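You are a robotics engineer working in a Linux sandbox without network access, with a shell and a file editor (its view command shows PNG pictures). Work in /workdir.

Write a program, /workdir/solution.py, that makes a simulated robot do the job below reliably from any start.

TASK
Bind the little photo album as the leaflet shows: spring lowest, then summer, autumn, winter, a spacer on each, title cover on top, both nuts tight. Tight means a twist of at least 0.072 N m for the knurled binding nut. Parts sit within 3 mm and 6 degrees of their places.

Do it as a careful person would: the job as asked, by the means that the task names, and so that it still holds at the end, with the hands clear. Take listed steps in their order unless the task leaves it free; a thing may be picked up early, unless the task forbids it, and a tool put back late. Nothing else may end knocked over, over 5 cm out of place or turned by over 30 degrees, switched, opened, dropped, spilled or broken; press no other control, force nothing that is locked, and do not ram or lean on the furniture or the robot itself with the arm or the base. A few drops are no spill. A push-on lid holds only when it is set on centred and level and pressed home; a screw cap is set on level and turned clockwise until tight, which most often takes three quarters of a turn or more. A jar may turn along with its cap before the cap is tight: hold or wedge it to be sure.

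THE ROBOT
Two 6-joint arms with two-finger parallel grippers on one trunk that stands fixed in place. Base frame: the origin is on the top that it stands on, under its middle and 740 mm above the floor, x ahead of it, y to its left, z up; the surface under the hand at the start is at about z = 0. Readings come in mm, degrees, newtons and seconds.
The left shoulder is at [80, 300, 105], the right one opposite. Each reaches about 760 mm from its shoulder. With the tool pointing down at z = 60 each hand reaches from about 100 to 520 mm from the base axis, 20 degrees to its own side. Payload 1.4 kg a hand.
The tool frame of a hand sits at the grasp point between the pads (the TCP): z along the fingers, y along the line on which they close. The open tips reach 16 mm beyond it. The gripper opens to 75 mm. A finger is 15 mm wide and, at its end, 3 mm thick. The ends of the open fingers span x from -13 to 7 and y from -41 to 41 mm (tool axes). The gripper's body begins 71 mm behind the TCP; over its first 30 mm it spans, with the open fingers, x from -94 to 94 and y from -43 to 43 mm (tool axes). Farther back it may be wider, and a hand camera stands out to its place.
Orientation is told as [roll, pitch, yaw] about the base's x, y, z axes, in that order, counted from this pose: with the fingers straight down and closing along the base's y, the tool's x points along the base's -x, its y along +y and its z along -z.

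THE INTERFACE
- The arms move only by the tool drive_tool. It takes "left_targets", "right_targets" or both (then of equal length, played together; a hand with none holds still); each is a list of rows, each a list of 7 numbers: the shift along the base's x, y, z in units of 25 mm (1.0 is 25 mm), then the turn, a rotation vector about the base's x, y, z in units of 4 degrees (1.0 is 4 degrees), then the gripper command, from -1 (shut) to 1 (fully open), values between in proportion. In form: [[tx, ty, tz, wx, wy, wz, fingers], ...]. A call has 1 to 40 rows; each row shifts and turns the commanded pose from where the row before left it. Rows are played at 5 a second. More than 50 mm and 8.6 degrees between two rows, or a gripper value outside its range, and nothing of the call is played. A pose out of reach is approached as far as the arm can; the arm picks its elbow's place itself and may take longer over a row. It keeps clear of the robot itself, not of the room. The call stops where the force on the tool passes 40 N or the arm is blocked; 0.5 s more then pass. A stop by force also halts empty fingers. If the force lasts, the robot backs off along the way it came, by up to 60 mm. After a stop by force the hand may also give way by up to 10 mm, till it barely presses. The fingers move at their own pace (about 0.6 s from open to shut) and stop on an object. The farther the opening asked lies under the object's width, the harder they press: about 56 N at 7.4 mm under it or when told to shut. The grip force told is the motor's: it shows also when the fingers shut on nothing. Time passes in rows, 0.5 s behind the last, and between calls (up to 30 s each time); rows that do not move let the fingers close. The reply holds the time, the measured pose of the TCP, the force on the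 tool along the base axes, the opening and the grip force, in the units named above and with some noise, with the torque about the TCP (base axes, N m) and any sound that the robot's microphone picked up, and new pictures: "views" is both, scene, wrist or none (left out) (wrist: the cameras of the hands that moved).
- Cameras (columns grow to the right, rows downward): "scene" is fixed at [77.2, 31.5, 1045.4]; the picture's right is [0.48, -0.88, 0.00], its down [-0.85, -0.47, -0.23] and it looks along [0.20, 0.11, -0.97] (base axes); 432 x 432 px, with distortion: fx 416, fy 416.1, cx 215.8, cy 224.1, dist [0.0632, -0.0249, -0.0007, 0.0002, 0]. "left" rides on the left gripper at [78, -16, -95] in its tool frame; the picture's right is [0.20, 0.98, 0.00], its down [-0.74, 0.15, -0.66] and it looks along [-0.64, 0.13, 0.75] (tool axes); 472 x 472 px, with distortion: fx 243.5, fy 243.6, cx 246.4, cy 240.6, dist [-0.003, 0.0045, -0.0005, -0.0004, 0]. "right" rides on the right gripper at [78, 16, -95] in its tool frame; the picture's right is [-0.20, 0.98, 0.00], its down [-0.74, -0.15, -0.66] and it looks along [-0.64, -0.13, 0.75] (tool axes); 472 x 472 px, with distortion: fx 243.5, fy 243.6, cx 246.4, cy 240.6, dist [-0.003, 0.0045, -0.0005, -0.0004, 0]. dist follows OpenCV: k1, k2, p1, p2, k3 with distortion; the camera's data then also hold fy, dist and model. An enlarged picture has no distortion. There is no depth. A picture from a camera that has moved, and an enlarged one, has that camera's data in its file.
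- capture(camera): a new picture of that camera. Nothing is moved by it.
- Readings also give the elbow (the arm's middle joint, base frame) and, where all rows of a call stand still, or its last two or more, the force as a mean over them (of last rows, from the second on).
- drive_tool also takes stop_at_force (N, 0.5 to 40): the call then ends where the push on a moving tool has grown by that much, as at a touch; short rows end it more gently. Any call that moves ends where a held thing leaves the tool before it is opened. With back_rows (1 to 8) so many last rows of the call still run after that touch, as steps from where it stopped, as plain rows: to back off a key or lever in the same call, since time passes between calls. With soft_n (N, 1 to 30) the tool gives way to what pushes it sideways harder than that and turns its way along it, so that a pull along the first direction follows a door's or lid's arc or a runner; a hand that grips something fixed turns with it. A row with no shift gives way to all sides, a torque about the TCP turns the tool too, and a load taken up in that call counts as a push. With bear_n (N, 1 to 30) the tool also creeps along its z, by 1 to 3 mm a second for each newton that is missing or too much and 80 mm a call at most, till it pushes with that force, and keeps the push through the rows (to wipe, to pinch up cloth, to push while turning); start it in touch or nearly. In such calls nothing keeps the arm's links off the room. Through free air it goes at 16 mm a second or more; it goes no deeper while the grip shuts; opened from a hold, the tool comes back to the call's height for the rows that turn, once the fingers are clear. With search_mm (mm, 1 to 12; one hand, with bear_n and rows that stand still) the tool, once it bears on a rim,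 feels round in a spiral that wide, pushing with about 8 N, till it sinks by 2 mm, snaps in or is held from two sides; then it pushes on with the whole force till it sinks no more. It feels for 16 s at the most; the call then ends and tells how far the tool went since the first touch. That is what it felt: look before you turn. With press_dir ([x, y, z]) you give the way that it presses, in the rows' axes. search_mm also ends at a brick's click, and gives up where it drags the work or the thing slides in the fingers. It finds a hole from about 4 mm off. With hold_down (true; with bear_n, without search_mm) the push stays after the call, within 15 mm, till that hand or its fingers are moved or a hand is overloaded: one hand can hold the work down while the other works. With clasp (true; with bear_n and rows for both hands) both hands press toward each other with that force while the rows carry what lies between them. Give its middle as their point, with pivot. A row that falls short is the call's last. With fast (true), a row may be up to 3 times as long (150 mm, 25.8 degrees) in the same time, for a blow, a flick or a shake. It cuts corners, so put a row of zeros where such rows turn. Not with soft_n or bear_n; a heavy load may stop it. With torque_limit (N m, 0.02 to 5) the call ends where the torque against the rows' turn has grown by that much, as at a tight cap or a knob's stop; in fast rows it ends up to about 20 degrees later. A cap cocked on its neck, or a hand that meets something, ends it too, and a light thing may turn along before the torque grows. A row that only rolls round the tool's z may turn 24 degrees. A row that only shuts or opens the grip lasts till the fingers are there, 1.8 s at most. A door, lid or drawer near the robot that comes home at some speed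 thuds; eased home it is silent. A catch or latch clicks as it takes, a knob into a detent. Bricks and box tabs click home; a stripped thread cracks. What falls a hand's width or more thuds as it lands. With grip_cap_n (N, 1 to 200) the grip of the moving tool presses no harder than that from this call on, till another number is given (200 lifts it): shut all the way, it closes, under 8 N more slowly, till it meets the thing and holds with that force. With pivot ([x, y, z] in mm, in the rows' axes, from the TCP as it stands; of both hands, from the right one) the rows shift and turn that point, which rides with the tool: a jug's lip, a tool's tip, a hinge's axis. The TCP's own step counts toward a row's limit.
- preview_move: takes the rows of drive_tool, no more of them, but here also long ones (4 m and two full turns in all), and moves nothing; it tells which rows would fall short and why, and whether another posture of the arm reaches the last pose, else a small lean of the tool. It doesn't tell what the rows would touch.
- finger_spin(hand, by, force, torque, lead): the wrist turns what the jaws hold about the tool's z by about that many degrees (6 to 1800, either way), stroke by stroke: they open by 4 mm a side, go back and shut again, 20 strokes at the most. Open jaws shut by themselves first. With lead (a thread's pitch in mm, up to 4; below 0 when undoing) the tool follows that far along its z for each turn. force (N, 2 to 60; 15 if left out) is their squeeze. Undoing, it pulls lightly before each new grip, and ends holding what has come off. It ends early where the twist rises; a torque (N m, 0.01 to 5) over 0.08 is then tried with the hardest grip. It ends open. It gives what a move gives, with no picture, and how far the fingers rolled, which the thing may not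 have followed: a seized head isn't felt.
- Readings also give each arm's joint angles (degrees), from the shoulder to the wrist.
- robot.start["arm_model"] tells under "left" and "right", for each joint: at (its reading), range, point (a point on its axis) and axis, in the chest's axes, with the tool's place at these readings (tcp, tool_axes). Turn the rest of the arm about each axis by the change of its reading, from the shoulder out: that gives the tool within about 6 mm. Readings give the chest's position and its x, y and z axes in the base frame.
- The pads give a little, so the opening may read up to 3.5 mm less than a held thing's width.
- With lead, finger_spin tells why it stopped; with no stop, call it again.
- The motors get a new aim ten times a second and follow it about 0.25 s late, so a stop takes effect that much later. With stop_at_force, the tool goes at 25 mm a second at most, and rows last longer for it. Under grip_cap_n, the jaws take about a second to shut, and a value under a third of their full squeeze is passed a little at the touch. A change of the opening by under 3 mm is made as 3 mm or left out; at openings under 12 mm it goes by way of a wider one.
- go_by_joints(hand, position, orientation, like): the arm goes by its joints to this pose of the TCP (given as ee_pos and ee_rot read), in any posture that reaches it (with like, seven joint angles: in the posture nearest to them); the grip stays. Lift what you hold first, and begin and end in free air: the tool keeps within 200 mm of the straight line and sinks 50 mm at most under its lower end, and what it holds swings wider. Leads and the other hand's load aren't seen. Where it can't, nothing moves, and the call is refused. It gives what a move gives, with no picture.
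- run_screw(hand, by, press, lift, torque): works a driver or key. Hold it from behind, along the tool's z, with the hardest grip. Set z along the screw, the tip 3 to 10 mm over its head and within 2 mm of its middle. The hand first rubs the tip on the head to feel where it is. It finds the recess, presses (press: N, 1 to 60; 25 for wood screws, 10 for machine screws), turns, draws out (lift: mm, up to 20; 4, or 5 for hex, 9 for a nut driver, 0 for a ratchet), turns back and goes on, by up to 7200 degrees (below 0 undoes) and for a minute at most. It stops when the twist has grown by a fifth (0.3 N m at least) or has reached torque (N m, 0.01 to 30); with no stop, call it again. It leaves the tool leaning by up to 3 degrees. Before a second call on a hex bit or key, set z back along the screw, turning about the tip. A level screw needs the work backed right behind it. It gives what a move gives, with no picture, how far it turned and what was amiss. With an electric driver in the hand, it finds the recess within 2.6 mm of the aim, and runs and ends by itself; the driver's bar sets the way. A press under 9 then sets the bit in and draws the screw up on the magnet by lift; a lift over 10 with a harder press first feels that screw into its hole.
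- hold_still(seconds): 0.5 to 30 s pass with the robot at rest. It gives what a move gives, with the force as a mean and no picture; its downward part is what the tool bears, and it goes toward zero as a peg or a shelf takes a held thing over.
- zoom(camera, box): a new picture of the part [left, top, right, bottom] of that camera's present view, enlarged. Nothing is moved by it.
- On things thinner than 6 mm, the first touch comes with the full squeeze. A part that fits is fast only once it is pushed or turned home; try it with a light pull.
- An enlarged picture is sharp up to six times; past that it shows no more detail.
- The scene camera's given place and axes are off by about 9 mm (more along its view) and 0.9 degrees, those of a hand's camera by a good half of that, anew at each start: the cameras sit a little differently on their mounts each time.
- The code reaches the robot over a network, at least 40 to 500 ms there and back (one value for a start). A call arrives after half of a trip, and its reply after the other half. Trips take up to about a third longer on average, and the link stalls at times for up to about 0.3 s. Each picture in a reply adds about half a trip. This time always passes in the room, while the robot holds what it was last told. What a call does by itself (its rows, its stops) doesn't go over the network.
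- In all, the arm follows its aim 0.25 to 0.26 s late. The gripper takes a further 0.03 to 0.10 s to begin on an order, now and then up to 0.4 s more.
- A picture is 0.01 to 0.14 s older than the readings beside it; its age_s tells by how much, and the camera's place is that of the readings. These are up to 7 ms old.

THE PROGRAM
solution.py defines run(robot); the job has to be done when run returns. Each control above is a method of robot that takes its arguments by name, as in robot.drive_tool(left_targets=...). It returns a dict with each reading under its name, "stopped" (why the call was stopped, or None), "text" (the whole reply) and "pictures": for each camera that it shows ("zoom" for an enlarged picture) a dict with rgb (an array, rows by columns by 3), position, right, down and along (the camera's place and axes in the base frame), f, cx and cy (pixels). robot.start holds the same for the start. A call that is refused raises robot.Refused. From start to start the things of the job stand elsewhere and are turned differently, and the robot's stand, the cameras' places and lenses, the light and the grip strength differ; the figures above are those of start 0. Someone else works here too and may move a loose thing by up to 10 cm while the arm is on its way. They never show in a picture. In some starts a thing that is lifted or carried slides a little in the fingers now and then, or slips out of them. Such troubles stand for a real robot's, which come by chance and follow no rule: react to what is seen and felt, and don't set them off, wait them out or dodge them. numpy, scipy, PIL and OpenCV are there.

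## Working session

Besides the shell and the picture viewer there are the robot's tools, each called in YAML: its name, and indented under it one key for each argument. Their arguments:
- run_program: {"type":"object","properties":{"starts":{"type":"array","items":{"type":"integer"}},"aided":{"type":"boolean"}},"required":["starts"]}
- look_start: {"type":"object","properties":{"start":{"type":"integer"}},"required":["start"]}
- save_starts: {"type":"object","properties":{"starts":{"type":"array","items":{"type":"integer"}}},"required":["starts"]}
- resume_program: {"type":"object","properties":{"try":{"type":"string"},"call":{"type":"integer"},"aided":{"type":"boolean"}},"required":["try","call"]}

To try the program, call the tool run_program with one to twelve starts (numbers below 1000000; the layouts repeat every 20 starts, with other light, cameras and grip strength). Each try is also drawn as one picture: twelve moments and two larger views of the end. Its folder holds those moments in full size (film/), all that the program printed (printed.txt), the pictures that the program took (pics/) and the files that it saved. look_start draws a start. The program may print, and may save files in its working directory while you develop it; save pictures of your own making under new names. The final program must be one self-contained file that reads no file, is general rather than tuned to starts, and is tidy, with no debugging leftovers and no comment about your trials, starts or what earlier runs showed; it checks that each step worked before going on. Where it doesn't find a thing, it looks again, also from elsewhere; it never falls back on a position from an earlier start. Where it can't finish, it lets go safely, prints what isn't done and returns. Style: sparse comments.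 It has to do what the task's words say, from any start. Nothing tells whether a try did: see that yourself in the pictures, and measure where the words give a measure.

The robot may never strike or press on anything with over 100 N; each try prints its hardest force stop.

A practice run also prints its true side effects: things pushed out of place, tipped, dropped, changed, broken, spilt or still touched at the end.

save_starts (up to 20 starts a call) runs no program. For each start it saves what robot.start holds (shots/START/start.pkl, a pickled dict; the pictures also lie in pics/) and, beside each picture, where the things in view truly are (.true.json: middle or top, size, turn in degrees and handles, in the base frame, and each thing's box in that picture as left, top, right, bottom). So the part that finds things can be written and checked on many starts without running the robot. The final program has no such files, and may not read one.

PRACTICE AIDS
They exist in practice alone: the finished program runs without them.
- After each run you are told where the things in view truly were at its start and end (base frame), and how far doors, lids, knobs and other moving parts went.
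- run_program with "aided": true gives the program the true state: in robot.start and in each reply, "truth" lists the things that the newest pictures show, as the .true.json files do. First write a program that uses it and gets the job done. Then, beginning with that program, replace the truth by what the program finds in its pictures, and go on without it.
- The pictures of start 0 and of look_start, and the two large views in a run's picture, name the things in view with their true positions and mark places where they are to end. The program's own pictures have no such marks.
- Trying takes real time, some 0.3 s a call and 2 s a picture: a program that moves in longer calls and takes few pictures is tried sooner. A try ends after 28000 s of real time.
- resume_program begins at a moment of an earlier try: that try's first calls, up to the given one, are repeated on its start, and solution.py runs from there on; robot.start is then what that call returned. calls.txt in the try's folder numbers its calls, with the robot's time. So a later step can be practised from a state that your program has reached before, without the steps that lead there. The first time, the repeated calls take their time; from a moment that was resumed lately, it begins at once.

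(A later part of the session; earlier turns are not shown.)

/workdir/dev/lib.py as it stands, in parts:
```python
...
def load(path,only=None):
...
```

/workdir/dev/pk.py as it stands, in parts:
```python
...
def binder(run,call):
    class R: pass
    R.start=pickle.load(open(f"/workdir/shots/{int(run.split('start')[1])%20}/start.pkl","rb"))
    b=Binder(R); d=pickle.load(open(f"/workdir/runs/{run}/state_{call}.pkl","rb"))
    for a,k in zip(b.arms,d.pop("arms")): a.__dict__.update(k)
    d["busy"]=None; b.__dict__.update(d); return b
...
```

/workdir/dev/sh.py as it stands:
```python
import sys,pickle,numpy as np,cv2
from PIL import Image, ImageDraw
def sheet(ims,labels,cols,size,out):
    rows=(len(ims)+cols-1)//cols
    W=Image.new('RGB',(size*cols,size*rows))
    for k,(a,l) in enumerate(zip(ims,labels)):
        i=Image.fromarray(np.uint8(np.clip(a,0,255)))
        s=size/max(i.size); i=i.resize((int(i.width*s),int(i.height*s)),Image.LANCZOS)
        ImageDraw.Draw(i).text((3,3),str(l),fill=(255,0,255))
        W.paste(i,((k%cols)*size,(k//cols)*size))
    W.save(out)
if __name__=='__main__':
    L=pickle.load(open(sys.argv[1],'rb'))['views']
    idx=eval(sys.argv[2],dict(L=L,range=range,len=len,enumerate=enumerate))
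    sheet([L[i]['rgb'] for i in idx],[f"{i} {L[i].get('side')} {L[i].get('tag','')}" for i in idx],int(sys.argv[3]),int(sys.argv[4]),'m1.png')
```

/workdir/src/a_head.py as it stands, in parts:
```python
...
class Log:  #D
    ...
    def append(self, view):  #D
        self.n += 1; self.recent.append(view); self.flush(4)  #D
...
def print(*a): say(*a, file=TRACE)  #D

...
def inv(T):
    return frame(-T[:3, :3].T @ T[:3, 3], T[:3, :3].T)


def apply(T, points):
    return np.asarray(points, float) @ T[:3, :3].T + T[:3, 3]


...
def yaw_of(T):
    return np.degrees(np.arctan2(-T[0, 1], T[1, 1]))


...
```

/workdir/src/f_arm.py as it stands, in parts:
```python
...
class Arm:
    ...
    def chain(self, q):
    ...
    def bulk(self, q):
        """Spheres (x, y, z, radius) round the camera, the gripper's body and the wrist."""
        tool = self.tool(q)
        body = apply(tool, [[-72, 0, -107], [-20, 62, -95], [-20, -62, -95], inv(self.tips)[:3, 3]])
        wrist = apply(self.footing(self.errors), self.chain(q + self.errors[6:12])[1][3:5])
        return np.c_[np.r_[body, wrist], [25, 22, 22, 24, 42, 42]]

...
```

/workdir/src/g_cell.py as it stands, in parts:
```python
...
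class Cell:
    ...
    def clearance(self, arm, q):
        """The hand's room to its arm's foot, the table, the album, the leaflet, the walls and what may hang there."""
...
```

```bash
cd /workdir && ls runs/040_start67 | head -30; cat dev/mk.py; cat dev/pk.py; cat dev/lib.py; grep -n "found" runs/040_start67/trace.txt
```

```text
calls.txt
film
film.png
log.pkl
pics
printed.txt
solution.py
state_0.pkl
state_122.pkl
state_175.pkl
state_212.pkl
state_277.pkl
state_316.pkl
state_47.pkl
state_85.pkl
trace.txt
from lib import *
idx=eval(sys.argv[2]); V,d=load(sys.argv[1],set(idx)); size=int(sys.argv[4]); ims=[]
box=eval(sys.argv[5]) if len(sys.argv)>5 else (0,0,472,472)
for i in idx:
    v=V[i]; im=255*(v.rgb/255)**.8; im=im*(0.75+0.25*v.clear[...,None]); s=size/(box[2]-box[0])
    im=cv2.resize(im[box[1]:box[3],box[0]:box[2]],None,fx=s,fy=s,interpolation=cv2.INTER_CUBIC)
    for name,c in (('marks',(0,255,0)),('pmarks',(0,255,255)),('bad',(255,0,0))):
        for m in getattr(v,name,[]): cv2.circle(im,tuple(int(a) for a in (m+.5-box[:2])*s),1,c,-1)
    ims.append(im)
sheet(ims,idx,int(sys.argv[3]),size,'m1.png')
from lib import *
import sys
def binder(run,call):
    class R: pass
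    R.start=pickle.load(open(f"/workdir/shots/{int(run.split('start')[1])%20}/start.pkl","rb"))
    b=Binder(R); d=pickle.load(open(f"/workdir/runs/{run}/state_{call}.pkl","rb"))
    for a,k in zip(b.arms,d.pop("arms")): a.__dict__.update(k)
    d["busy"]=None; b.__dict__.update(d); return b
if sys.argv[0].endswith('pk.py'):
    b=binder(sys.argv[1],sys.argv[2])
    print('jig',b.jig[:3,3],yaw_of(b.jig))
    for a in b.arms:
        print(a.side,a.q,'tool',a.tool()[:3,3],yaw_of(a.tool())); print(a.chain(a.q)[1]); print(a.bulk(a.q)); print(inv(b.jig)@a.tool())
import sys,os,pickle,json,glob,numpy as np,cv2
sys.path.insert(0,'/workdir/dev')
from sh import sheet
SRC=sorted(f for f in glob.glob('/workdir/src/[a-i]_*.py'))
__name__="lib"
for f in SRC: exec(compile(open(f).read(),f,'exec'),globals())
def load(path,only=None):
    fh=open(path,'rb'); d=pickle.load(fh); out=[]
    if 'views' not in d:
        L=[d]
        try:
            while 1: L.append(pickle.load(fh))
        except Exception: pass
        d=dict(L[-1]) if 'rgb' not in L[-1] else {}; d['views']=[k for k in L if 'rgb' in k]
    for k in d['views']:
        if only is not None and k['n'] not in only: out.append(None); continue
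        v=View.__new__(View); v.__dict__.update(k); dec=lambda a:(a if a.ndim>1 and a.shape[1]>1 else cv2.imdecode(a,-1)).astype(np.float32); v.rgb=dec(v.rgb); v.clear=dec(v.clear); out.append(v)
    return out,d
NAMES={'green album page':'spring','yellow album page':'summer','orange album page':'autumn','blue album page':'winter','title cover':'title','spacer strip':'spacer','knurled binding nut':'nut'}
def truth(start,jig):
    things=json.load(open(f'/workdir/shots/{start%20}/pics/000_scene.true.json'))['things']
    c=[t for t in things if t['name']=='back cover'][0]['centre']
    W=jig@inv(level((c[0],c[1]+63,0),0)); out=[]
    for t in things:
        n=NAMES.get(t['name'])
        if n is None: continue
        if n=='nut': out.append((n,W@level(t['centre'],t['yaw']),t)); continue
        T=level((*t['centre'][:2],20),t['yaw']+90)
        if n=='spacer': T=level((*t['centre'][:2],20),t['yaw']+90)
        else: T=T@frame((0,63,0))
        out.append((n,W@T,t))
    return out
COLS=[(255,0,0),(0,160,0),(0,0,255),(255,140,0),(160,0,200),(0,170,170),(0,0,0),(120,120,120)]
def plot(Y,size=400):
    Y=np.array(Y,float); Y=Y.reshape(len(Y),-1); im=np.full((size,size,3),255,np.uint8); lo,hi=Y.min(),Y.max()
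    for j in range(Y.shape[1]):
        p=np.c_[np.linspace(10,size-10,len(Y)),size-15-(Y[:,j]-lo)/(hi-lo+1e-9)*(size-30)].astype(np.int32)
        cv2.polylines(im,[p],False,COLS[j%8],1,cv2.LINE_AA)
        for a in p: cv2.circle(im,tuple(a),1,COLS[j%8],-1)
    cv2.putText(im,f'{hi:.2f}',(size-70,14),0,.45,(0,0,0)); cv2.putText(im,f'{lo:.2f}',(size-70,size-3),0,.45,(0,0,0))
    return im
print=say
25:   found spacer 27 [117.61 -34.02  19.17  -0.39   0.52   0.02] 3.09 ([1.0, 1.0, 0.96], 0.09)
26:   found spacer 27 [117.61 -92.51  19.04   0.13   1.68   0.22] 3.08 ([1.0, 1.0, 0.89], 0.1)
27:   found spacer 27 [ 116.1  -150.9    20.27   -0.21    2.17   -0.28] 3.07 ([1.0, 1.0, 0.79], 0.09)
28:   found spacer 27 [117.12  23.78  19.84  -0.53   0.54   0.21] 3.03 ([1.0, 1.0, 0.99], 0.15)
29:   found autumn 27 [ 106.78 -243.75   18.06   -0.24    1.32    1.31] 2.62 ([1.0, 1.0, 0.88], 0.1)
30:   found winter 27 [  51.05  113.66   20.88   -0.46   -0.57 -173.93] 2.2 ([0.83, 1.0, 0.63], 0.11)
31:   found spacer 28 [ 116.27 -151.6    16.55   -1.37    0.16   -0.09] 2.79 ([1.0, 1.0, 0.99], 0.2)
32:   found spring 28 [  18.11 -247.36   17.31   -0.35    0.33    1.67] 3.38 ([1.0, 1.0, 1.0], 0.04)
102:   found title 53 [-50.61 245.9   16.92   0.19   0.46   6.57] 3.36 ([0.98, 1.0, 0.87], 0.12)
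103:   found summer 53 [121.18 266.58  18.97   0.09  -0.02   6.21] 3.26 ([0.82, 1.0, 0.99], 0.09)
213:   found spacer 89 [ 115.89 -151.7    17.75   -0.11   -0.17   -0.16] 3.15 ([1.0, 1.0, 1.0], 0.08)
214:   found spacer 89 [115.99 -93.1   17.42  -1.14  -0.5   -0.35] 3.12 ([1.0, 1.0, 1.0], 0.11)
215:   found autumn 89 [ 107.14 -242.51   16.44   -0.36    0.77    1.51] 3.32 ([1.0, 1.0, 0.98], 0.11)
```

```bash
cd /workdir && python3 dev/mk.py runs/040_start67/log.pkl "[27,28]" 2 700; python3 - <<'E'
import json,glob
for f in sorted(glob.glob('/workdir/shots/7/pics/*scene*.true.json')+glob.glob('/workdir/shots/7/*scene*.true.json')):
    d=json.load(open(f))
    for t in (d if isinstance(d,list) else d.get('things',d)):
        print(t)
E
```

```text
{'name': 'green album page', 'centre': [323.0, -344.0, 20.0], 'size': [150.0, 56.0, 5.0], 'yaw': -88.0, 'tilt': 0, 'foot_top_z': [17.0, 22.0], 'box': [274, 277, 359, 330]}
{'name': 'spacer strip', 'centre': [417.0, -12.0, 19.0], 'size': [24.0, 56.0, 3.0], 'yaw': -90.0, 'tilt': 0, 'foot_top_z': [17.0, 20.0], 'box': [244, 220, 269, 229]}
{'name': 'yellow album page', 'centre': [430.0, 168.0, 20.0], 'size': [150.0, 56.0, 5.0], 'yaw': -83.0, 'tilt': 0, 'foot_top_z': [17.0, 22.0], 'box': [222, 196, 251, 212]}
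{'name': 'spacer strip', 'centre': [417.0, -70.0, 19.0], 'size': [24.0, 56.0, 3.0], 'yaw': -90.0, 'tilt': 0, 'foot_top_z': [17.0, 20.0], 'box': [257, 228, 283, 237]}
{'name': 'orange album page', 'centre': [410.0, -341.0, 20.0], 'size': [150.0, 56.0, 5.0], 'yaw': -88.0, 'tilt': 0, 'foot_top_z': [17.0, 22.0], 'box': [311, 266, 399, 314]}
{'name': 'spacer strip', 'centre': [417.0, -128.0, 19.0], 'size': [24.0, 56.0, 3.0], 'yaw': -90.0, 'tilt': 0, 'foot_top_z': [17.0, 20.0], 'box': [271, 237, 299, 247]}
{'name': 'blue album page', 'centre': [344.0, 158.0, 20.0], 'size': [150.0, 56.0, 5.0], 'yaw': -83.0, 'tilt': 0, 'foot_top_z': [17.0, 22.0]}
{'name': 'spacer strip', 'centre': [417.0, -186.0, 19.0], 'size': [24.0, 56.0, 3.0], 'yaw': -90.0, 'tilt': 0, 'foot_top_z': [17.0, 20.0], 'box': [287, 247, 316, 258]}
{'name': 'title cover', 'centre': [258.0, 148.0, 19.0], 'size': [150.0, 56.0, 3.0], 'yaw': -83.0, 'tilt': 0, 'foot_top_z': [17.0, 20.0], 'box': [148, 205, 173, 221]}
{'name': 'knurled binding nut', 'centre': [227.0, -302.0, 15.0], 'size': [14.0, 14.0, 12.0], 'yaw': -54.0, 'tilt': 0, 'foot_top_z': [9.0, 21.0], 'box': [248, 300, 256, 310]}
{'name': 'knurled binding nut', 'centre': [234.0, -422.0, 15.0], 'size': [14.0, 14.0, 12.0], 'yaw': -156.0, 'tilt': 0, 'foot_top_z': [9.0, 21.0], 'box': [293, 338, 304, 351]}
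{'name': 'blue craft board', 'centre': [323.0, -344.0, 9.0], 'size': [170.0, 244.0, 17.0], 'yaw': -88.0, 'tilt': 0, 'foot_top_z': [0.0, 17.0], 'box': [226, 270, 406, 364]}
{'name': 'blue craft board', 'centre': [344.0, 158.0, 9.0], 'size': [170.0, 244.0, 17.0], 'yaw': -83.0, 'tilt': 0, 'foot_top_z': [0.0, 17.0], 'box': [145, 206, 255, 227]}
{'name': 'blue craft board', 'centre': [342.0, -99.0, 9.0], 'size': [250.0, 240.0, 17.0], 'yaw': -90.0, 'tilt': 0, 'foot_top_z': [0.0, 17.0], 'box': [200, 220, 330, 291]}
{'name': 'back cover', 'centre': [302.0, -99.0, 26.0], 'size': [150.0, 56.0, 33.0], 'yaw': -90.0, 'tilt': 0, 'foot_top_z': [9.0, 42.0], 'box': [207, 226, 262, 270]}
{'name': 'leaflet', 'centre': [607.0, -99.0, 133.0], 'size': [420.0, 193.0, 265.0], 'yaw': -90.0, 'tilt': 0, 'foot_top_z': [0.0, 265.0], 'box': [262, 105, 441, 275]}
```

View /workdir/dev/m1.png

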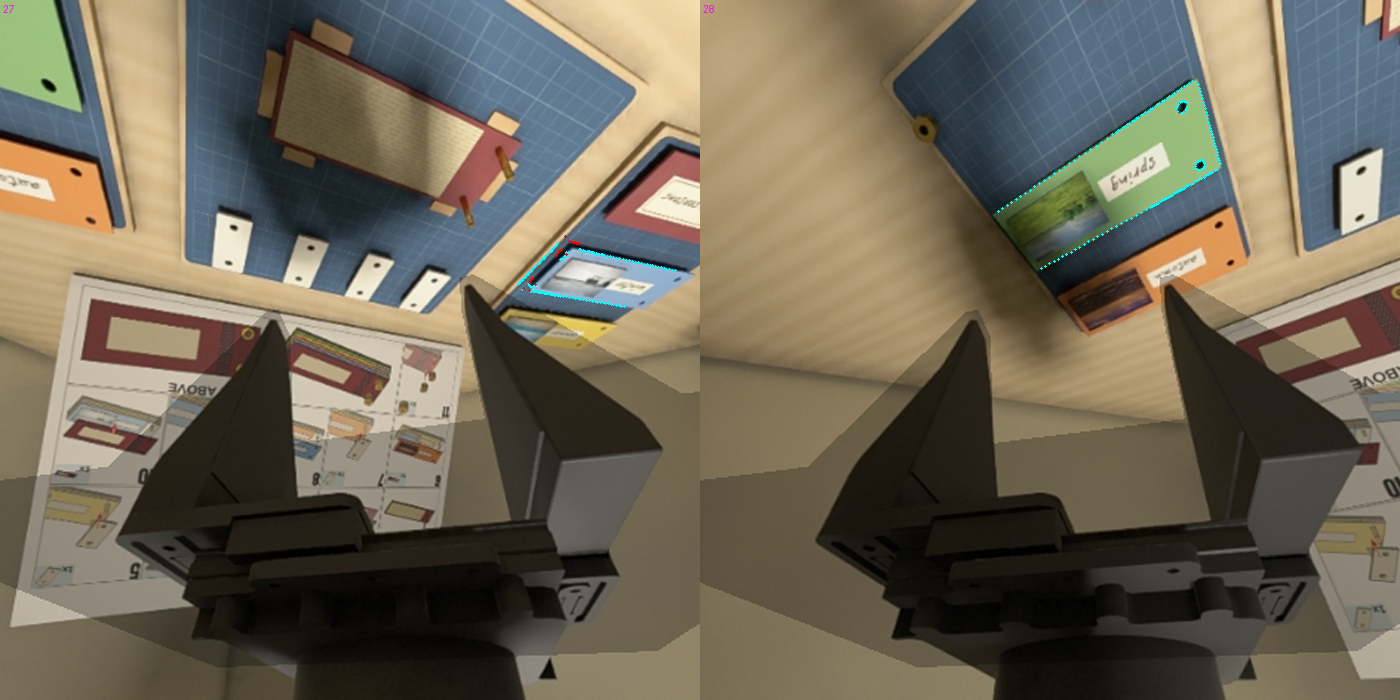

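```bash
cd /workdir && ls -la m1.png dev/m1.png; cat dev/sh.py; mv m1.png dev/m1.png
```

```text
-rw-r--r-- 1 agent agent 1999533 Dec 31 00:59 dev/m1.png
-rw-r--r-- 1 agent agent 1010531 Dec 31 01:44 m1.png
import sys,pickle,numpy as np,cv2
from PIL import Image, ImageDraw
def sheet(ims,labels,cols,size,out):
    rows=(len(ims)+cols-1)//cols
    W=Image.new('RGB',(size*cols,size*rows))
    for k,(a,l) in enumerate(zip(ims,labels)):
        i=Image.fromarray(np.uint8(np.clip(a,0,255)))
        s=size/max(i.size); i=i.resize((int(i.width*s),int(i.height*s)),Image.LANCZOS)
        ImageDraw.Draw(i).text((3,3),str(l),fill=(255,0,255))
        W.paste(i,((k%cols)*size,(k//cols)*size))
    W.save(out)
if __name__=='__main__':
    L=pickle.load(open(sys.argv[1],'rb'))['views']
    idx=eval(sys.argv[2],dict(L=L,range=range,len=len,enumerate=enumerate))
    sheet([L[i]['rgb'] for i in idx],[f"{i} {L[i].get('side')} {L[i].get('tag','')}" for i in idx],int(sys.argv[3]),int(sys.argv[4]),'m1.png')
```

View /workdir/dev/m1.png

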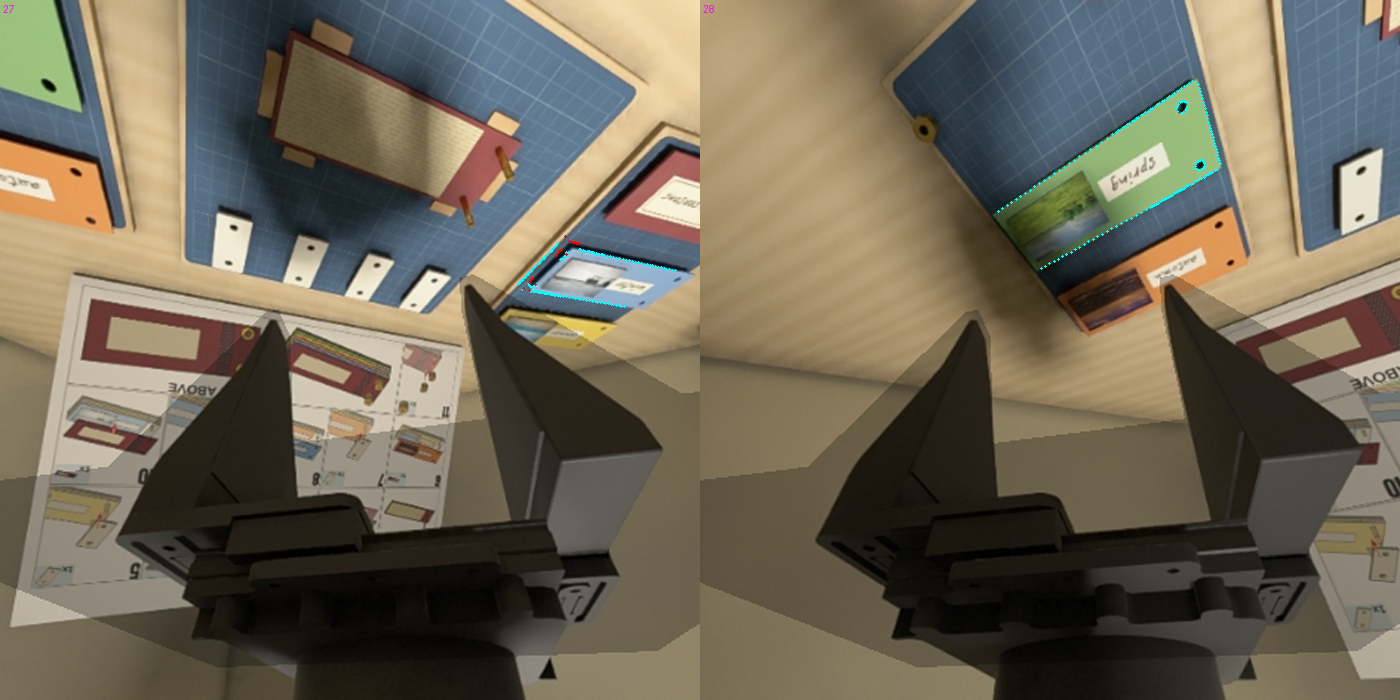

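```bash
cd /workdir && grep -h "   found" runs/03[5-9]*/trace.txt runs/040*/trace.txt | python3 -c "
import sys,re,collections
D=collections.defaultdict(list)
for l in sys.stdin:
    m=re.match(r'\s+found (\w+) (\d+) \[(.*?)\] ([\d.]+) (.*)',l)
    six=list(map(float,m[3].split()))
    D[m[1]].append((float(m[4]),six[5],m[5]))
for k,v in D.items():
    v.sort(); print(k,len(v),v[:6])
"; awk '/STATE 565/,0' runs/040_start62/trace.txt | grep -v "settle\|step\|jig " | head -120
```

```text
autumn 13 [(1.92, -6.43, '([0.83, 1.0, 0.86], 0.1)'), (2.36, 4.9, '([0.82, 0.99, 0.94], 0.09)'), (2.47, -1.63, '([1.0, 1.0, 0.84], 0.12)'), (2.54, -2.86, '([0.92, 1.0, 0.93], 0.1)'), (2.57, -0.9, '([1.0, 1.0, 0.9], 0.1)'), (2.58, -0.65, '([0.94, 1.0, 0.94], 0.11)')]
spring 12 [(2.51, 4.85, '([1.0, 1.0, 0.99], 0.08)'), (2.58, -0.45, '([1.0, 1.0, 0.95], 0.08)'), (2.59, -2.5, '([1.0, 1.0, 0.98], 0.08)'), (2.6, 0.07, '([1.0, 1.0, 0.99], 0.07)'), (2.62, -0.33, '([1.0, 1.0, 0.98], 0.08)'), (2.63, -1.07, '([0.99, 1.0, 0.99], 0.07)')]
spacer 58 [(2.54, 0.04, '([1.0, 1.0, 0.75], 0.23)'), (2.73, -0.02, '([1.0, 1.0, 0.97], 0.14)'), (2.74, 0.23, '([1.0, 1.0, 0.95], 0.31)'), (2.77, -0.2, '([1.0, 1.0, 0.99], 0.39)'), (2.78, -0.46, '([1.0, 1.0, 0.95], 0.09)'), (2.79, -0.25, '([1.0, 1.0, 0.96], 0.14)')]
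winter 12 [(2.2, -173.93, '([0.83, 1.0, 0.63], 0.11)'), (3.21, 5.66, '([1.0, 0.99, 0.98], 0.09)'), (3.33, -3.34, '([1.0, 1.0, 0.99], 0.08)'), (3.35, -0.59, '([1.0, 1.0, 0.97], 0.06)'), (3.37, 1.19, '([0.98, 0.98, 1.0], 0.12)'), (3.38, -0.55, '([0.99, 1.0, 0.96], 0.07)')]
summer 12 [(1.92, -3.47, '([0.79, 1.0, 0.99], 0.09)'), (2.36, 15.62, '([0.83, 1.0, 0.99], 0.08)'), (2.61, 5.99, '([0.84, 0.96, 0.84], 0.08)'), (3.17, -0.5, '([0.82, 1.0, 0.91], 0.08)'), (3.2, 7.29, '([0.94, 1.0, 0.99], 0.08)'), (3.26, 6.21, '([0.82, 1.0, 0.99], 0.09)')]
title 12 [(3.25, -6.55, '([1.0, 1.0, 0.91], 0.12)'), (3.26, -0.24, '([0.99, 1.0, 0.91], 0.18)'), (3.27, 4.01, '([1.0, 1.0, 0.94], 0.07)'), (3.27, 7.27, '([1.0, 0.79, 0.82], 0.23)'), (3.32, 6.86, '([0.99, 0.99, 0.82], 0.17)'), (3.33, -3.49, '([1.0, 1.0, 1.0], 0.11)')]
STATE 565 11
inspect 186 [(44, 52), (0, 0), (13, 18)] [ -58.49 -474.76    7.85] 0.82 [np.float64(0.0), (0.89, 83), (0.83, 83), (0.83, 83)]
   top 0.01 0.0 0.0 [ 0.12  0.99 -0.01]
plan nut right 38 38 -97 30 [ 0.87  0.   -0.49  0.   -0.   -2.5 ] False 0
   nut 187 [(46, 54), (14, 20), (15, 18)] [2.04 1.79 0.81] 0.81
   nut 188 [(44, 52), (15, 20), (16, 16)] [-1.02 -0.25  0.36] 91.8 0.82
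   grip error [  0.71   0.21 -13.92] [ 0.26 -0.18 -0.34]
   nut 189 [(40, 52), (15, 20), (16, 16)] [-0.12 -0.58 -0.4 ] 91.7 0.79
   grip error [ 0.49 -0.2  -0.36] [-0.2   0.05  0.09]
   width 12.6 13.5
   in hand 190 [(17, 16), (20, 18), (7, 7)] [ 0.88 -0.   -0.48 -0.94 -0.46 -3.47] 1.08
   in hand 191 [(16, 16), (20, 18), (7, 6)] [ 0.88 -0.01 -0.48 -0.84 -0.38 -3.6 ] 1.08
inspect 192 [(34, 52), (20, 20), (16, 16)] [  70.57 -163.88   13.94] 0.8 [np.float64(1.0), (0.81, 'S'), (0.81, 'S'), (0.39, 75)]
   top 3.68 0.6666666666666666 0.6666666666666666 [-0.  0.  1.]
plan nut right 0 0 6 0 [ 0.   0.  -1.   0.   0.  -2.5] True 0
   nut 193 [(43, 52), (20, 20), (16, 16)] [-0.86  1.47  0.27] 0.91
   nut 194 [(41, 52), (20, 20), (11, 16)] [-0.83 -0.12  0.88] 0.2 0.85
   grip error [ -0.7    0.54 -13.9 ] [-0.15  0.16  0.14]
   nut 195 [(44, 53), (20, 20), (13, 17)] [ 0.61 -0.71 -0.2 ] 0.4 0.88
   grip error [0.61 0.53 0.01] [-0.16 -0.04  0.14]
   width 12.6 11.8
   in hand 196 [(17, 16), (20, 17), (8, 7)] [-0.    0.01 -1.   -1.48 -0.39 -4.57] 1.1
   in hand 197 [(16, 16), (20, 17), (8, 8)] [-0.    0.01 -1.   -2.11 -0.54 -3.68] 1.07
   aim [-0.71 -1.61 60.19] [ 0.  -0.9  0.1] 0.3
   in hand 199 [(17, 16), (19, 17), (8, 7)] [-0.    0.   -1.   -1.94 -0.45 -3.92] 1.09
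   aim [-0.4   0.78 51.54] [ 0.2 -1.1  0.1] 0.4
   in hand 201 [(17, 15), (20, 17), (8, 7)] [ 0.    0.   -1.   -1.89 -0.44 -4.  ] 1.1
   aim [ 0.83 -0.17 52.39] [0.2 0.7 0.1] 0.4
   in hand 203 [(17, 15), (20, 17), (8, 7)] [-0.   -0.01 -1.   -1.77 -0.36 -4.12] 1.09
   aim [ 0.53 -0.64 52.48] [0.3 0.2 0.6] 0.4
   in hand 205 [(17, 15), (17, 17), (8, 7)] [-0.01 -0.   -1.   -1.98 -0.48 -3.87] 1.01
   aim [-0.58  0.38 40.  ] [0.1 0.2 4.9] 0.4
   seat [-0.24 -0.15 40.85] 6.924060822127558
THROUGH
   in hand 207 [(17, 15), (20, 17), (8, 7)] [ 0.    0.01  1.   -1.96 -0.45 -3.93] 1.1
inspect 208 [(31, 52), (20, 20), (13, 16)] [-55.8   41.15  14.85] 0.75 [np.float64(1.0), (0.75, 'S'), (0.75, 'S'), (0.52, 60)]
   top -2.0 0.3333333333333333 0.3333333333333333 [-0.    0.02 -1.  ]
plan nut right 66 66 51 30 [ 0.49  0.01  0.87 -0.    0.   -2.5 ] False 1
   nut 209 [(47, 52), (20, 20), (15, 18)] [-0.71  0.29  0.98] 0.92
   nut 210 [(47, 52), (20, 20), (16, 18)] [-1.09  0.12  0.34] 179.2 0.94
   grip error [  0.22  -0.61 -13.78] [0.07 0.04 0.09]
   nut 211 [(46, 52), (20, 20), (18, 18)] [-0.68 -0.42  0.15] 179.5 0.94
   grip error [-0.51 -0.11 -0.03] [ 0.07 -0.16  0.09]
   width 12.6 12.0
   in hand 212 [(18, 17), (20, 19), (7, 7)] [ 0.5   0.    0.86 -0.26 -0.35 -3.68] 1.05
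   in hand 213 [(17, 17), (16, 18), (7, 7)] [ 0.5  -0.    0.87 -0.36 -0.46 -3.56] 0.93
inspect 214 [(47, 52), (0, 0), (0, 0)] [ 73.03 -66.37  16.17] 0.9 [np.float64(1.0), (0.91, 112), (0.9, 112), (0.9, 112)]
   top 2.72 1.0 1.0 [-0.38  0.93  0.  ]
plan nut right 40 41 -68 30 [ 0.87  0.   -0.5   0.    0.   -2.5 ] False 0
   nut 215 [(50, 54), (20, 20), (17, 18)] [-0.08  0.74 -0.91] 0.95
   nut 216 [(44, 52), (20, 20), (16, 16)] [ 0.68 -0.97  0.1 ] 90.7 0.92
   grip error [  1.75   0.37 -15.54] [ 0.21 -0.18  0.44]
   nut 217 [(47, 52), (20, 20), (11, 16)] [ 0.08  0.4  -0.18] 90.6 0.91
   grip error [-0.08 -0.15  0.56] [-0.05  0.06  0.17]
   width 12.2 14.3
   in hand 218 [(17, 16), (18, 16), (7, 6)] [ 0.87 -0.01 -0.5   0.72 -0.42 -3.77] 1.04
   in hand 219 [(17, 16), (20, 16), (7, 7)] [ 0.87 -0.01 -0.49  0.52 -0.45 -3.51] 1.11
      blocked [ 1.6  5.4 14.1]
inspect 220 [(49, 52), (0, 0), (0, 0)] [ 67.38 -50.33  16.92] 0.94 [np.float64(0.89), (0.94, 113), (0.93, 113), (0.93, 113)]
   top -1.3 1.0 1.0 [ 0.39 -0.92  0.  ]
plan nut right 40 41 113 30 [ 0.86 -0.   -0.5  -0.    0.   -2.5 ] False 0
   nut 221 [(52, 54), (19, 20), (16, 18)] [-0.21 -0.65 -2.28] 0.95
   nut 222 [(47, 52), (19, 20), (16, 16)] [0.04 0.74 0.43] 90.3 0.93
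   grip error [  1.38   0.1  -14.5 ] [-0.1   0.16 -0.07]
   nut 223 [(44, 52), (19, 20), (11, 16)] [-0.43  0.23 -0.23] 90.4 0.86
   grip error [0.35 0.12 0.01] [-0.17  0.19  0.02]
   width 12.2 16.3
   in hand 224 [(16, 15), (18, 16), (7, 6)] [ 0.87 -0.02 -0.5  -0.21 -0.27 -3.86] 1.04
   in hand 225 [(17, 16), (20, 16), (7, 6)] [ 0.87 -0.   -0.49 -0.35 -0.42 -3.79] 1.11
inspect 226 [(37, 52), (20, 20), (16, 16)] [ 71.9  -65.69  13.8 ] 0.84 [np.float64(1.0), (0.84, 'S'), (0.84, 'S'), (0.38, 119)]
   top 3.7 0.6666666666666666 0.6666666666666666 [-0.   -0.01  1.  ]
plan nut right 0 0 22 0 [ 0.01 -0.   -1.    0.    0.   -2.5 ] True 0
   nut 227 [(39, 52), (20, 20), (16, 16)] [-0.63  0.36  0.53] 0.86
   nut 228 [(40, 52), (20, 20), (16, 16)] [-0.13 -0.65  0.5 ] 0.2 0.88
   grip error [  0.15   0.57 -14.17] [ 0.07  0.03 -0.25]
   nut 229 [(47, 52), (20, 20), (14, 16)] [-0.08 -0.23  0.08] 0.3 0.94
   grip error [-0.05  0.55  0.78] [ 0.08  0.23 -0.05]
   width 12.2 14.3
   in hand 230 [(16, 16), (17, 15), (7, 7)] [-0.   -0.   -1.    0.61 -0.41 -4.84] 0.99
   in hand 231 [(16, 16), (17, 15), (8, 7)] [-0.01  0.01 -1.    0.33 -0.57 -4.37] 1.0
   aim [ 0.54 -0.39 59.26] [-0.7  0.2  1. ] 0.1
   in hand 233 [(16, 16), (17, 15), (8, 7)] [-0.01 -0.   -1.    0.36 -0.51 -4.42] 1.0
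   aim [ 0.13  0.34 51.98] [-0.4 -0.7 -0.1] 0.3
   in hand 235 [(17, 16), (16, 15), (6, 7)] [ 0.    0.01 -1.    0.38 -0.51 -4.5 ] 0.96
   aim [-0.3   0.07 40.14] [0.  1.6 5.3] 0.2
   seat [-0.19 -0.12 40.44] 7.580263075070633
THROUGH
   in hand 237 [(17, 16), (19, 17), (8, 8)] [ 0.01 -0.01  1.    0.63 -0.49 -2.36] 1.09
inspect 238 [(32, 52), (20, 20), (15, 16)] [-56.05  40.14  14.69] 0.77 [np.float64(1.0), (0.77, 'S'), (0.77, 'S'), (0.43, 36)]
   top -2.0 0.3333333333333333 0.3333333333333333 [-0.01  0.02 -1.  ]
plan nut right 66 66 51 30 [ 0.49  0.02  0.87 -0.    0.   -2.5 ] False 1
   nut 239 [(47, 52), (20, 20), (16, 18)] [-1.99  0.23  1.42] 0.94
   nut 240 [(44, 52), (20, 20), (15, 18)] [ 0.38 -0.28 -0.02] 179.1 0.89
   grip error [  0.26   0.48 -14.74] [ 0.02 -0.26  0.02]
   nut 241 [(47, 52), (20, 20), (18, 18)] [ 0.01 -0.78  0.26] 179.4 0.94
   grip error [0.09 0.46 0.8 ] [0.18 0.04 0.1 ]
   width 12.2 14.8
   in hand 242 [(17, 15), (20, 18), (7, 7)] [ 0.51  0.01  0.86  0.61 -0.35 -3.61] 1.1
   in hand 243 [(17, 16), (19, 18), (7, 7)] [ 0.5   0.    0.87  0.65 -0.39 -3.71] 1.04
inspect 244 [(49, 52), (0, 0), (0, 0)] [ 71.54 -67.19  16.63] 0.94 [np.float64(1.0), (0.95, 112), (0.92, 112), (0.92, 112)]
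   top 2.72 1.0 1.0 [-0.38  0.93  0.  ]
plan nut right 40 41 -68 30 [ 0.86  0.   -0.5   0.    0.   -2.5 ] False 0
   nut 245 [(49, 54), (20, 20), (17, 18)] [ 0.26  0.51 -1.38] 0.95
   nut 246 [(44, 52), (20, 20), (16, 16)] [ 0.31 -0.76  0.29] 90.6 0.92
   grip error [  0.59  -0.1  -13.98] [ 0.15 -0.38  0.01]
   nut 247 [(48, 52), (20, 20), (11, 16)] [-0.05 -0.01 -0.05] 90.5 0.91
   grip error [-0.2  -0.91  1.11] [ 0.15  0.06 -0.17]
   width 12.2 15.8
   in hand 248 [(17, 15), (14, 16), (7, 6)] [ 0.86 -0.01 -0.51  0.49 -0.37 -3.85] 0.92
   in hand 249 [(17, 15), (20, 17), (7, 6)] [ 0.87 -0.   -0.5  -0.36 -0.46 -2.84] 1.11
      blocked [ 1.9  4.2 12.7]
inspect 250 [(49, 52), (0, 0), (0, 0)] [ 68.33 -49.45  16.6 ] 0.94 [np.float64(0.86), (0.94, 113), (0.94, 113), (0.94, 113)]
   top -1.27 1.0 1.0 [ 0.39 -0.92  0.  ]
plan nut right 40 41 113 30 [ 0.86  0.   -0.5  -0.    0.   -2.5 ] False 0
   nut 251 [(51, 54), (19, 20), (18, 18)] [-0.58 -0.17 -1.77] 0.95
   nut 252 [(51, 52), (20, 20), (16, 16)] [0.   0.45 0.37] 90.3 0.99
   grip error [ -0.14  -0.02 -14.86] [ 0.07 -0.15 -0.26]
   nut 253 [(41, 52), (20, 20), (12, 16)] [ 0.28 -0.35 -0.52] 90.3 0.86
   grip error [-1.07  0.23  0.39] [-0.04 -0.01  0.26]
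   width 12.2 15.6
```

```bash
cd /workdir && awk '/in hand 218/,/inspect 220/' runs/040_start62/trace.txt; echo; awk '/in hand 224/,/inspect 226/' runs/040_start62/trace.txt; echo;  awk '/in hand 190/,/inspect 192/' runs/040_start62/trace.txt; cd dev; python3 mk.py ../runs/040_start62/log.pkl "[214,219,220,221,225,226]" 3 500; grep -c blocked ../runs/040*/trace.txt
```

```text
   in hand 218 [(17, 16), (18, 16), (7, 6)] [ 0.87 -0.01 -0.5   0.72 -0.42 -3.77] 1.04
   in hand 219 [(17, 16), (20, 16), (7, 7)] [ 0.87 -0.01 -0.49  0.52 -0.45 -3.51] 1.11
      settle [ 0.73  0.97 22.72] [ 0.14 -0.52  0.31]
      settle [ 2.38  1.3  22.03] [ 0.01 -0.94  0.75]
      blocked [ 1.6  5.4 14.1]
inspect 220 [(49, 52), (0, 0), (0, 0)] [ 67.38 -50.33  16.92] 0.94 [np.float64(0.89), (0.94, 113), (0.93, 113), (0.93, 113)]

   in hand 224 [(16, 15), (18, 16), (7, 6)] [ 0.87 -0.02 -0.5  -0.21 -0.27 -3.86] 1.04
   in hand 225 [(17, 16), (20, 16), (7, 6)] [ 0.87 -0.   -0.49 -0.35 -0.42 -3.79] 1.11
      settle [ 0.84  0.27 15.03] [-0.21 -0.23  0.19]
      settle [-0.72  0.04  2.88] [ 0.03 -0.03  0.04]
      settle [-0.75  0.13 -0.2 ] [0.01 0.24 0.01]
inspect 226 [(37, 52), (20, 20), (16, 16)] [ 71.9  -65.69  13.8 ] 0.84 [np.float64(1.0), (0.84, 'S'), (0.84, 'S'), (0.38, 119)]

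   in hand 190 [(17, 16), (20, 18), (7, 7)] [ 0.88 -0.   -0.48 -0.94 -0.46 -3.47] 1.08
   in hand 191 [(16, 16), (20, 18), (7, 6)] [ 0.88 -0.01 -0.48 -0.84 -0.38 -3.6 ] 1.08
      settle [-0.01  0.14 15.29] [ 0.03 -0.03  0.02]
      settle [0.66 0.3  2.79] [ 0.04 -0.12  0.08]
      settle [-0.25  0.32  0.72] [-0.08  0.04  0.17]
inspect 192 [(34, 52), (20, 20), (16, 16)] [  70.57 -163.88   13.94] 0.8 [np.float64(1.0), (0.81, 'S'), (0.81, 'S'), (0.39, 75)]
../runs/040_start56/trace.txt:0
../runs/040_start57/trace.txt:0
../runs/040_start58/trace.txt:0
../runs/040_start59/trace.txt:0
../runs/040_start60/trace.txt:0
../runs/040_start61/trace.txt:0
../runs/040_start62/trace.txt:3
../runs/040_start65/trace.txt:0
../runs/040_start66/trace.txt:0
../runs/040_start67/trace.txt:0
../runs/040_start68/trace.txt:0
../runs/040_start75/trace.txt:0
```

View /workdir/dev/m1.png

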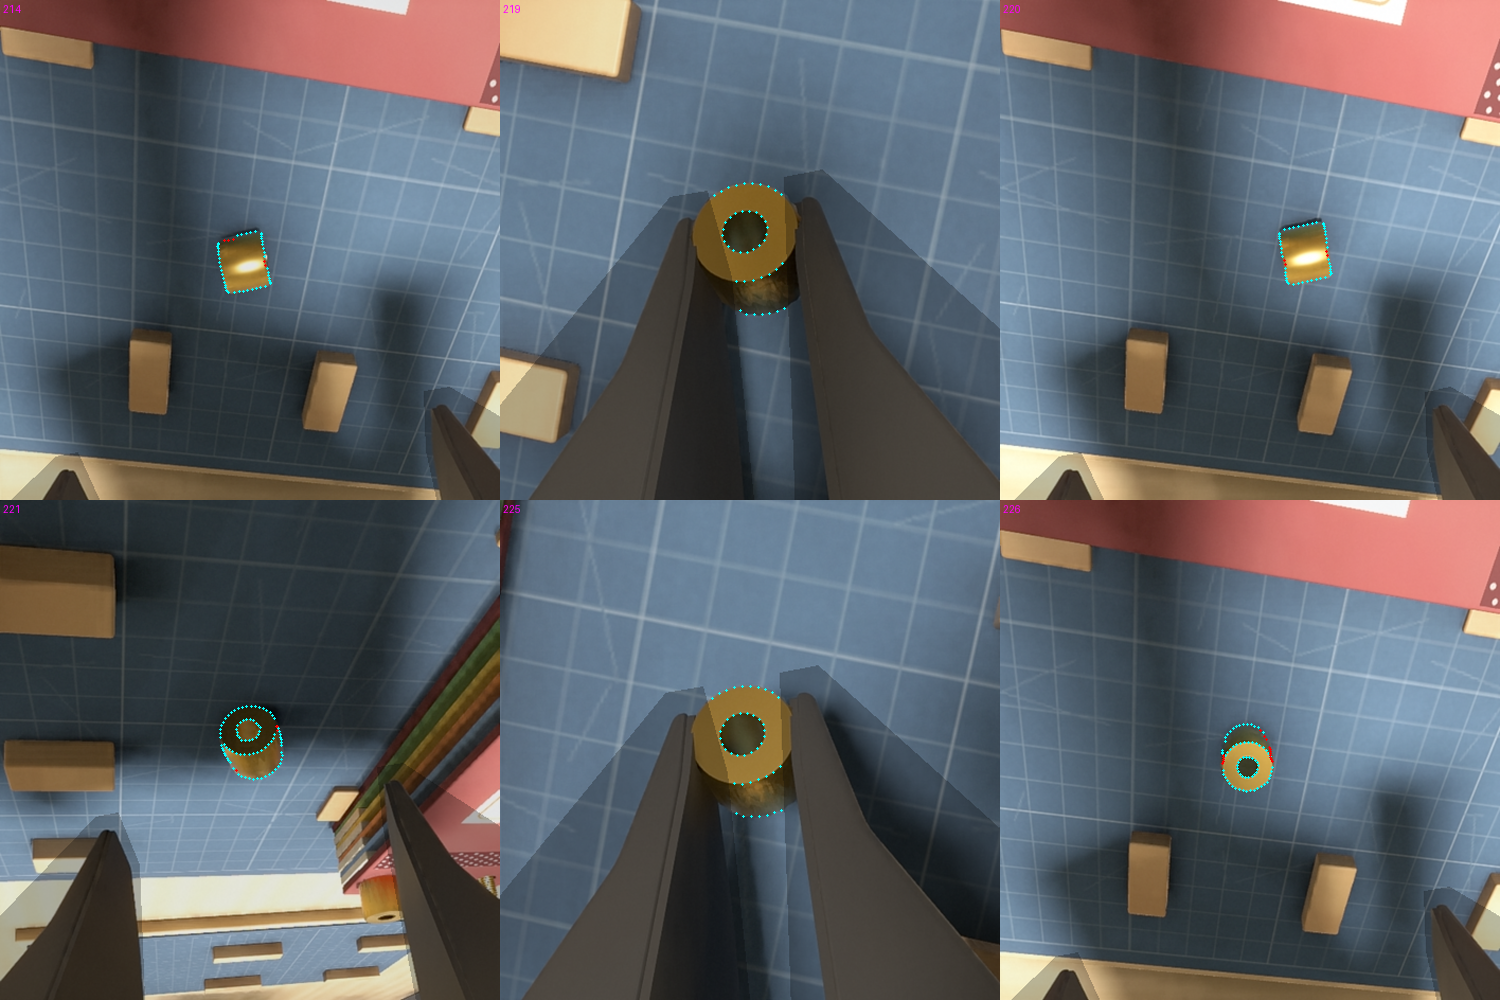

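```bash
cd /workdir/dev && cat > q1.py <<'E'
from pk import *
b=binder('040_start62',565)
V,d=load('../runs/040_start62/log.pkl',{219,225,191})
print('jig',b.jig[:3,3],yaw_of(b.jig))
for n in (219,225,191):
    v=V[n]; a=b.arms[1]
    print(n,v.side,v.q, 'tool',(inv(b.jig)@v.tool)[:3,:].round(2), yaw_of(v.tool))
    print(apply(inv(b.jig),a.bulk(v.q)[:,:3]).round(), b.clearance(a,v.q))
    print('pivots',apply(inv(b.jig),a.chain(v.q)[1]).round())
    print('world',a.bulk(v.q).round())
E
python3 q1.py; grep -n "" ../runs/040_start62/calls.txt | sed -n '1,3p'; cat ../runs/040_start62/printed.txt | head
```

```text
jig [ 302.45 -106.54    0.  ] 2.1149406985957104
219 right [ 44.86  31.    95.29  68.37 121.48 -63.39] tool [[  0.29  -0.93   0.21  70.91]
 [ -0.77  -0.36  -0.53 -65.67]
 [  0.57  -0.01  -0.82  36.68]] 112.9206293176605
[[ 28.  47.  83.]
 [-13. -22. 102.]
 [103.  22. 104.]
 [ 55. -71. 173.]
 [ 36.  79. 230.]
 [ 49.  91. 149.]] 11.876859372778654
pivots [[-249. -184.   64.]
 [-235. -171.  105.]
 [-135.  -79.  331.]
 [  36.   80.  235.]
 [  50.   93.  153.]
 [  29.   48.  134.]]
world [[ 328.  -59.   83.   25.]
 [ 290. -129.  102.   22.]
 [ 405.  -80.  104.   22.]
 [ 360. -176.  173.   24.]
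 [ 335.  -26.  230.   42.]
 [ 348.  -13.  149.   42.]]
225 right [  0.53  28.8  100.61  62.92  58.22  64.18] tool [[ -0.29   0.94  -0.2   70.27]
 [  0.77   0.35   0.53 -62.42]
 [  0.57   0.    -0.82  29.25]] -67.2009828203852
[[ 113. -175.   76.]
 [ 153. -107.   96.]
 [  37. -150.   96.]
 [  85.  -57.  166.]
 [ 134. -193.  225.]
 [ 156. -193.  144.]] 27.799298253676938
pivots [[-249. -184.   64.]
 [-229. -185.  105.]
 [-102. -188.  336.]
 [ 125. -195.  227.]
 [ 148. -195.  146.]
 [ 103. -176.  126.]]
world [[ 421. -277.   76.   25.]
 [ 459. -207.   96.   22.]
 [ 345. -255.   96.   22.]
 [ 389. -160.  166.   24.]
 [ 443. -294.  225.   42.]
 [ 465. -293.  144.   42.]]
191 right [ 28.9   27.39 102.82  65.71 120.91 -61.96] tool [[   0.05   -1.      0.04   69.71]
 [  -0.82   -0.06   -0.57 -167.63]
 [   0.57   -0.     -0.82   30.  ]] 95.61231046341594
[[  62.  -48.   76.]
 [   3. -101.   96.]
 [ 127.  -93.   96.]
 [  54. -168.  167.]
 [  81.  -18.  224.]
 [  96.  -11.  141.]] 7.3408596318677155
pivots [[-249. -184.   64.]
 [-232. -175.  105.]
 [-123. -121.  339.]
 [  78.  -19.  227.]
 [  94.  -11.  145.]
 [  61.  -48.  127.]]
world [[ 367. -152.   76.   25.]
 [ 310. -207.   96.   22.]
 [ 433. -195.   96.   22.]
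 [ 362. -273.  167.   24.]
 [ 384. -122.  224.   42.]
 [ 399. -114.  141.   42.]]
1:1 7.2 s drive_tool
2:2 11.6 s drive_tool
3:3 12.0 s capture
Not done: nut 2, last check - a nut does not catch on its thread
```

```bash
cd /workdir && ls runs/040_start62/film runs/040_start62/pics | head -40; sed -n '620,700p' runs/040_start62/calls.txt | tr '\n' ';'; python3 - <<'E'
import json,pickle
d=json.load(open('/workdir/shots/2/pics/000_scene.true.json'))
for t in d['things']: print(t['name'],t['centre'],t['size'],t['yaw'])
s=pickle.load(open('/workdir/shots/2/start.pkl','rb'))
print(s['arm_model']['right'])
E
```

```text
runs/040_start62/film:
00_0s.png
01_57s.png
02_108s.png
03_210s.png
04_325s.png
05_509s.png
06_743s.png
07_916s.png
08_1131s.png
09_1469s.png
10_1807s.png
11_2161s.png

runs/040_start62/pics:
000_left.json
000_left.png
000_right.json
000_right.png
000_scene.json
000_scene.png
004_left.json
004_left.png
007_left.json
007_left.png
011_left.json
011_left.png
012_zoom.json
012_zoom.png
015_left.json
015_left.png
016_zoom.json
016_zoom.png
019_left.json
019_left.png
020_zoom.json
020_zoom.png
023_left.json
023_left.png
024_zoom.json
620 1279.3 s drive_tool;621 1280.8 s drive_tool;622 1281.2 s zoom;623 1281.8 s capture;624 1283.6 s drive_tool;625 1285.1 s drive_tool;626 1285.5 s zoom;627 1286.1 s capture;628 1287.9 s drive_tool;629 1289.4 s drive_tool;630 1290.9 s drive_tool;631 1292.4 s drive_tool;632 1293.9 s drive_tool;633 1295.4 s drive_tool;634 1296.9 s drive_tool;635 1298.4 s drive_tool;636 1300.0 s drive_tool;637 1301.5 s drive_tool;638 1303.0 s drive_tool;639 1304.5 s drive_tool;640 1304.9 s zoom;641 1305.5 s capture;642 1307.3 s drive_tool;643 1308.8 s drive_tool;644 1310.3 s drive_tool;645 1311.8 s drive_tool;646 1313.3 s drive_tool;647 1314.8 s drive_tool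;648 1316.3 s drive_tool;649 1317.8 s drive_tool;650 1319.4 s drive_tool;651 1321.5 s drive_tool;652 1326.3 s drive_tool;653 1329.2 s drive_tool;654 1329.6 s zoom;655 1332.0 s drive_tool;656 1333.5 s drive_tool;657 1335.0 s drive_tool;658 1336.5 s drive_tool;659 1338.2 s drive_tool;660 1341.2 s drive_tool;661 1343.9 s drive_tool;662 1344.3 s zoom;663 1347.3 s drive_tool;664 1349.8 s drive_tool;665 1350.2 s zoom;666 1353.0 s drive_tool;667 1354.5 s drive_tool;668 1356.0 s drive_tool;669 1356.4 s zoom;670 1358.8 s drive_tool;671 1360.3 s drive_tool;672 1361.8 s drive_tool;673 1362.2 s zoom;674 1365.0 s drive_tool;675 1367.8 s drive_tool;676 1368.2 s zoom;677 1371.1 s drive_tool;678 1377.7 s drive_tool;679 1380.6 s drive_tool;680 1381.0 s zoom;681 1383.5 s drive_tool;682 1385.0 s drive_tool;683 1386.5 s drive_tool;684 1388.1 s drive_tool;685 1389.8 s drive_tool;686 1392.7 s drive_tool;687 1395.1 s drive_tool;688 1400.2 s drive_tool;689 1400.7 s zoom;690 1406.5 s drive_tool;691 1409.0 s drive_tool;692 1409.4 s zoom;693 1412.2 s drive_tool;694 1413.7 s drive_tool;695 1414.1 s zoom;696 1416.7 s drive_tool;697 1418.2 s drive_tool;698 1419.7 s drive_tool;699 1420.1 s zoom;700 1423.1 s drive_tool;green album page [341.0, -417.0, 20.0] [150.0, 56.0, 5.0] -92.0
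spacer strip [417.0, -83.0, 19.0] [24.0, 56.0, 3.0] -90.0
yellow album page [411.0, 123.0, 20.0] [150.0, 56.0, 5.0] -86.0
spacer strip [417.0, -141.0, 19.0] [24.0, 56.0, 3.0] -90.0
orange album page [428.0, -421.0, 20.0] [150.0, 56.0, 5.0] -92.0
spacer strip [417.0, -199.0, 19.0] [24.0, 56.0, 3.0] -90.0
blue album page [324.0, 117.0, 20.0] [150.0, 56.0, 5.0] -86.0
spacer strip [417.0, -257.0, 19.0] [24.0, 56.0, 3.0] -90.0
title cover [238.0, 111.0, 19.0] [150.0, 56.0, 3.0] -86.0
knurled binding nut [288.0, -513.0, 6.0] [14.0, 14.0, 12.0] -5.0
knurled binding nut [257.0, -469.0, 15.0] [14.0, 14.0, 12.0] -58.0
blue craft board [324.0, 117.0, 9.0] [170.0, 244.0, 17.0] -86.0
blue craft board [341.0, -417.0, 9.0] [170.0, 244.0, 17.0] -92.0
blue craft board [342.0, -170.0, 9.0] [250.0, 240.0, 17.0] -90.0
back cover [302.0, -170.0, 26.0] [150.0, 56.0, 33.0] -90.0
leaflet [607.0, -170.0, 133.0] [420.0, 193.0, 265.0] -90.0
{'at': [-60.69, 21.7, 0.0, 80.51, 76.87, 90.76, -60.44], 'range': [[-148.0, 173.0], [-88.0, 118.0], [0.0, 0.0], [2.0, 175.0], [-88.0, 88.0], [2.0, 178.0], [-118.0, 118.0]], 'point': [[60.0, -300.0, -40.9], [69.8, -317.4, 0.0], [69.8, -317.4, 0.0], [117.6, -402.5, 245.3], [241.0, -622.4, 252.2], [260.9, -657.9, 178.8], [241.5, -624.2, 142.9]], 'axis': [[0.0, 0.0, 1.0], [0.872, 0.4895, 0.0], [0.0, 0.0, 0.0], [0.872, 0.4895, 0.0], [0.872, 0.4895, 0.0], [-0.4895, 0.8719, -0.0161], [-0.0036, -0.0205, -0.9998]], 'slides': [False, False, False, False, False, False, False], 'tcp': [197.0, -626.7, 12.1], 'tool_axes': [[-1.0, 0.0045, 0.0035], [0.0045, 0.9998, -0.0205], [-0.0036, -0.0205, -0.9998]]}
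```

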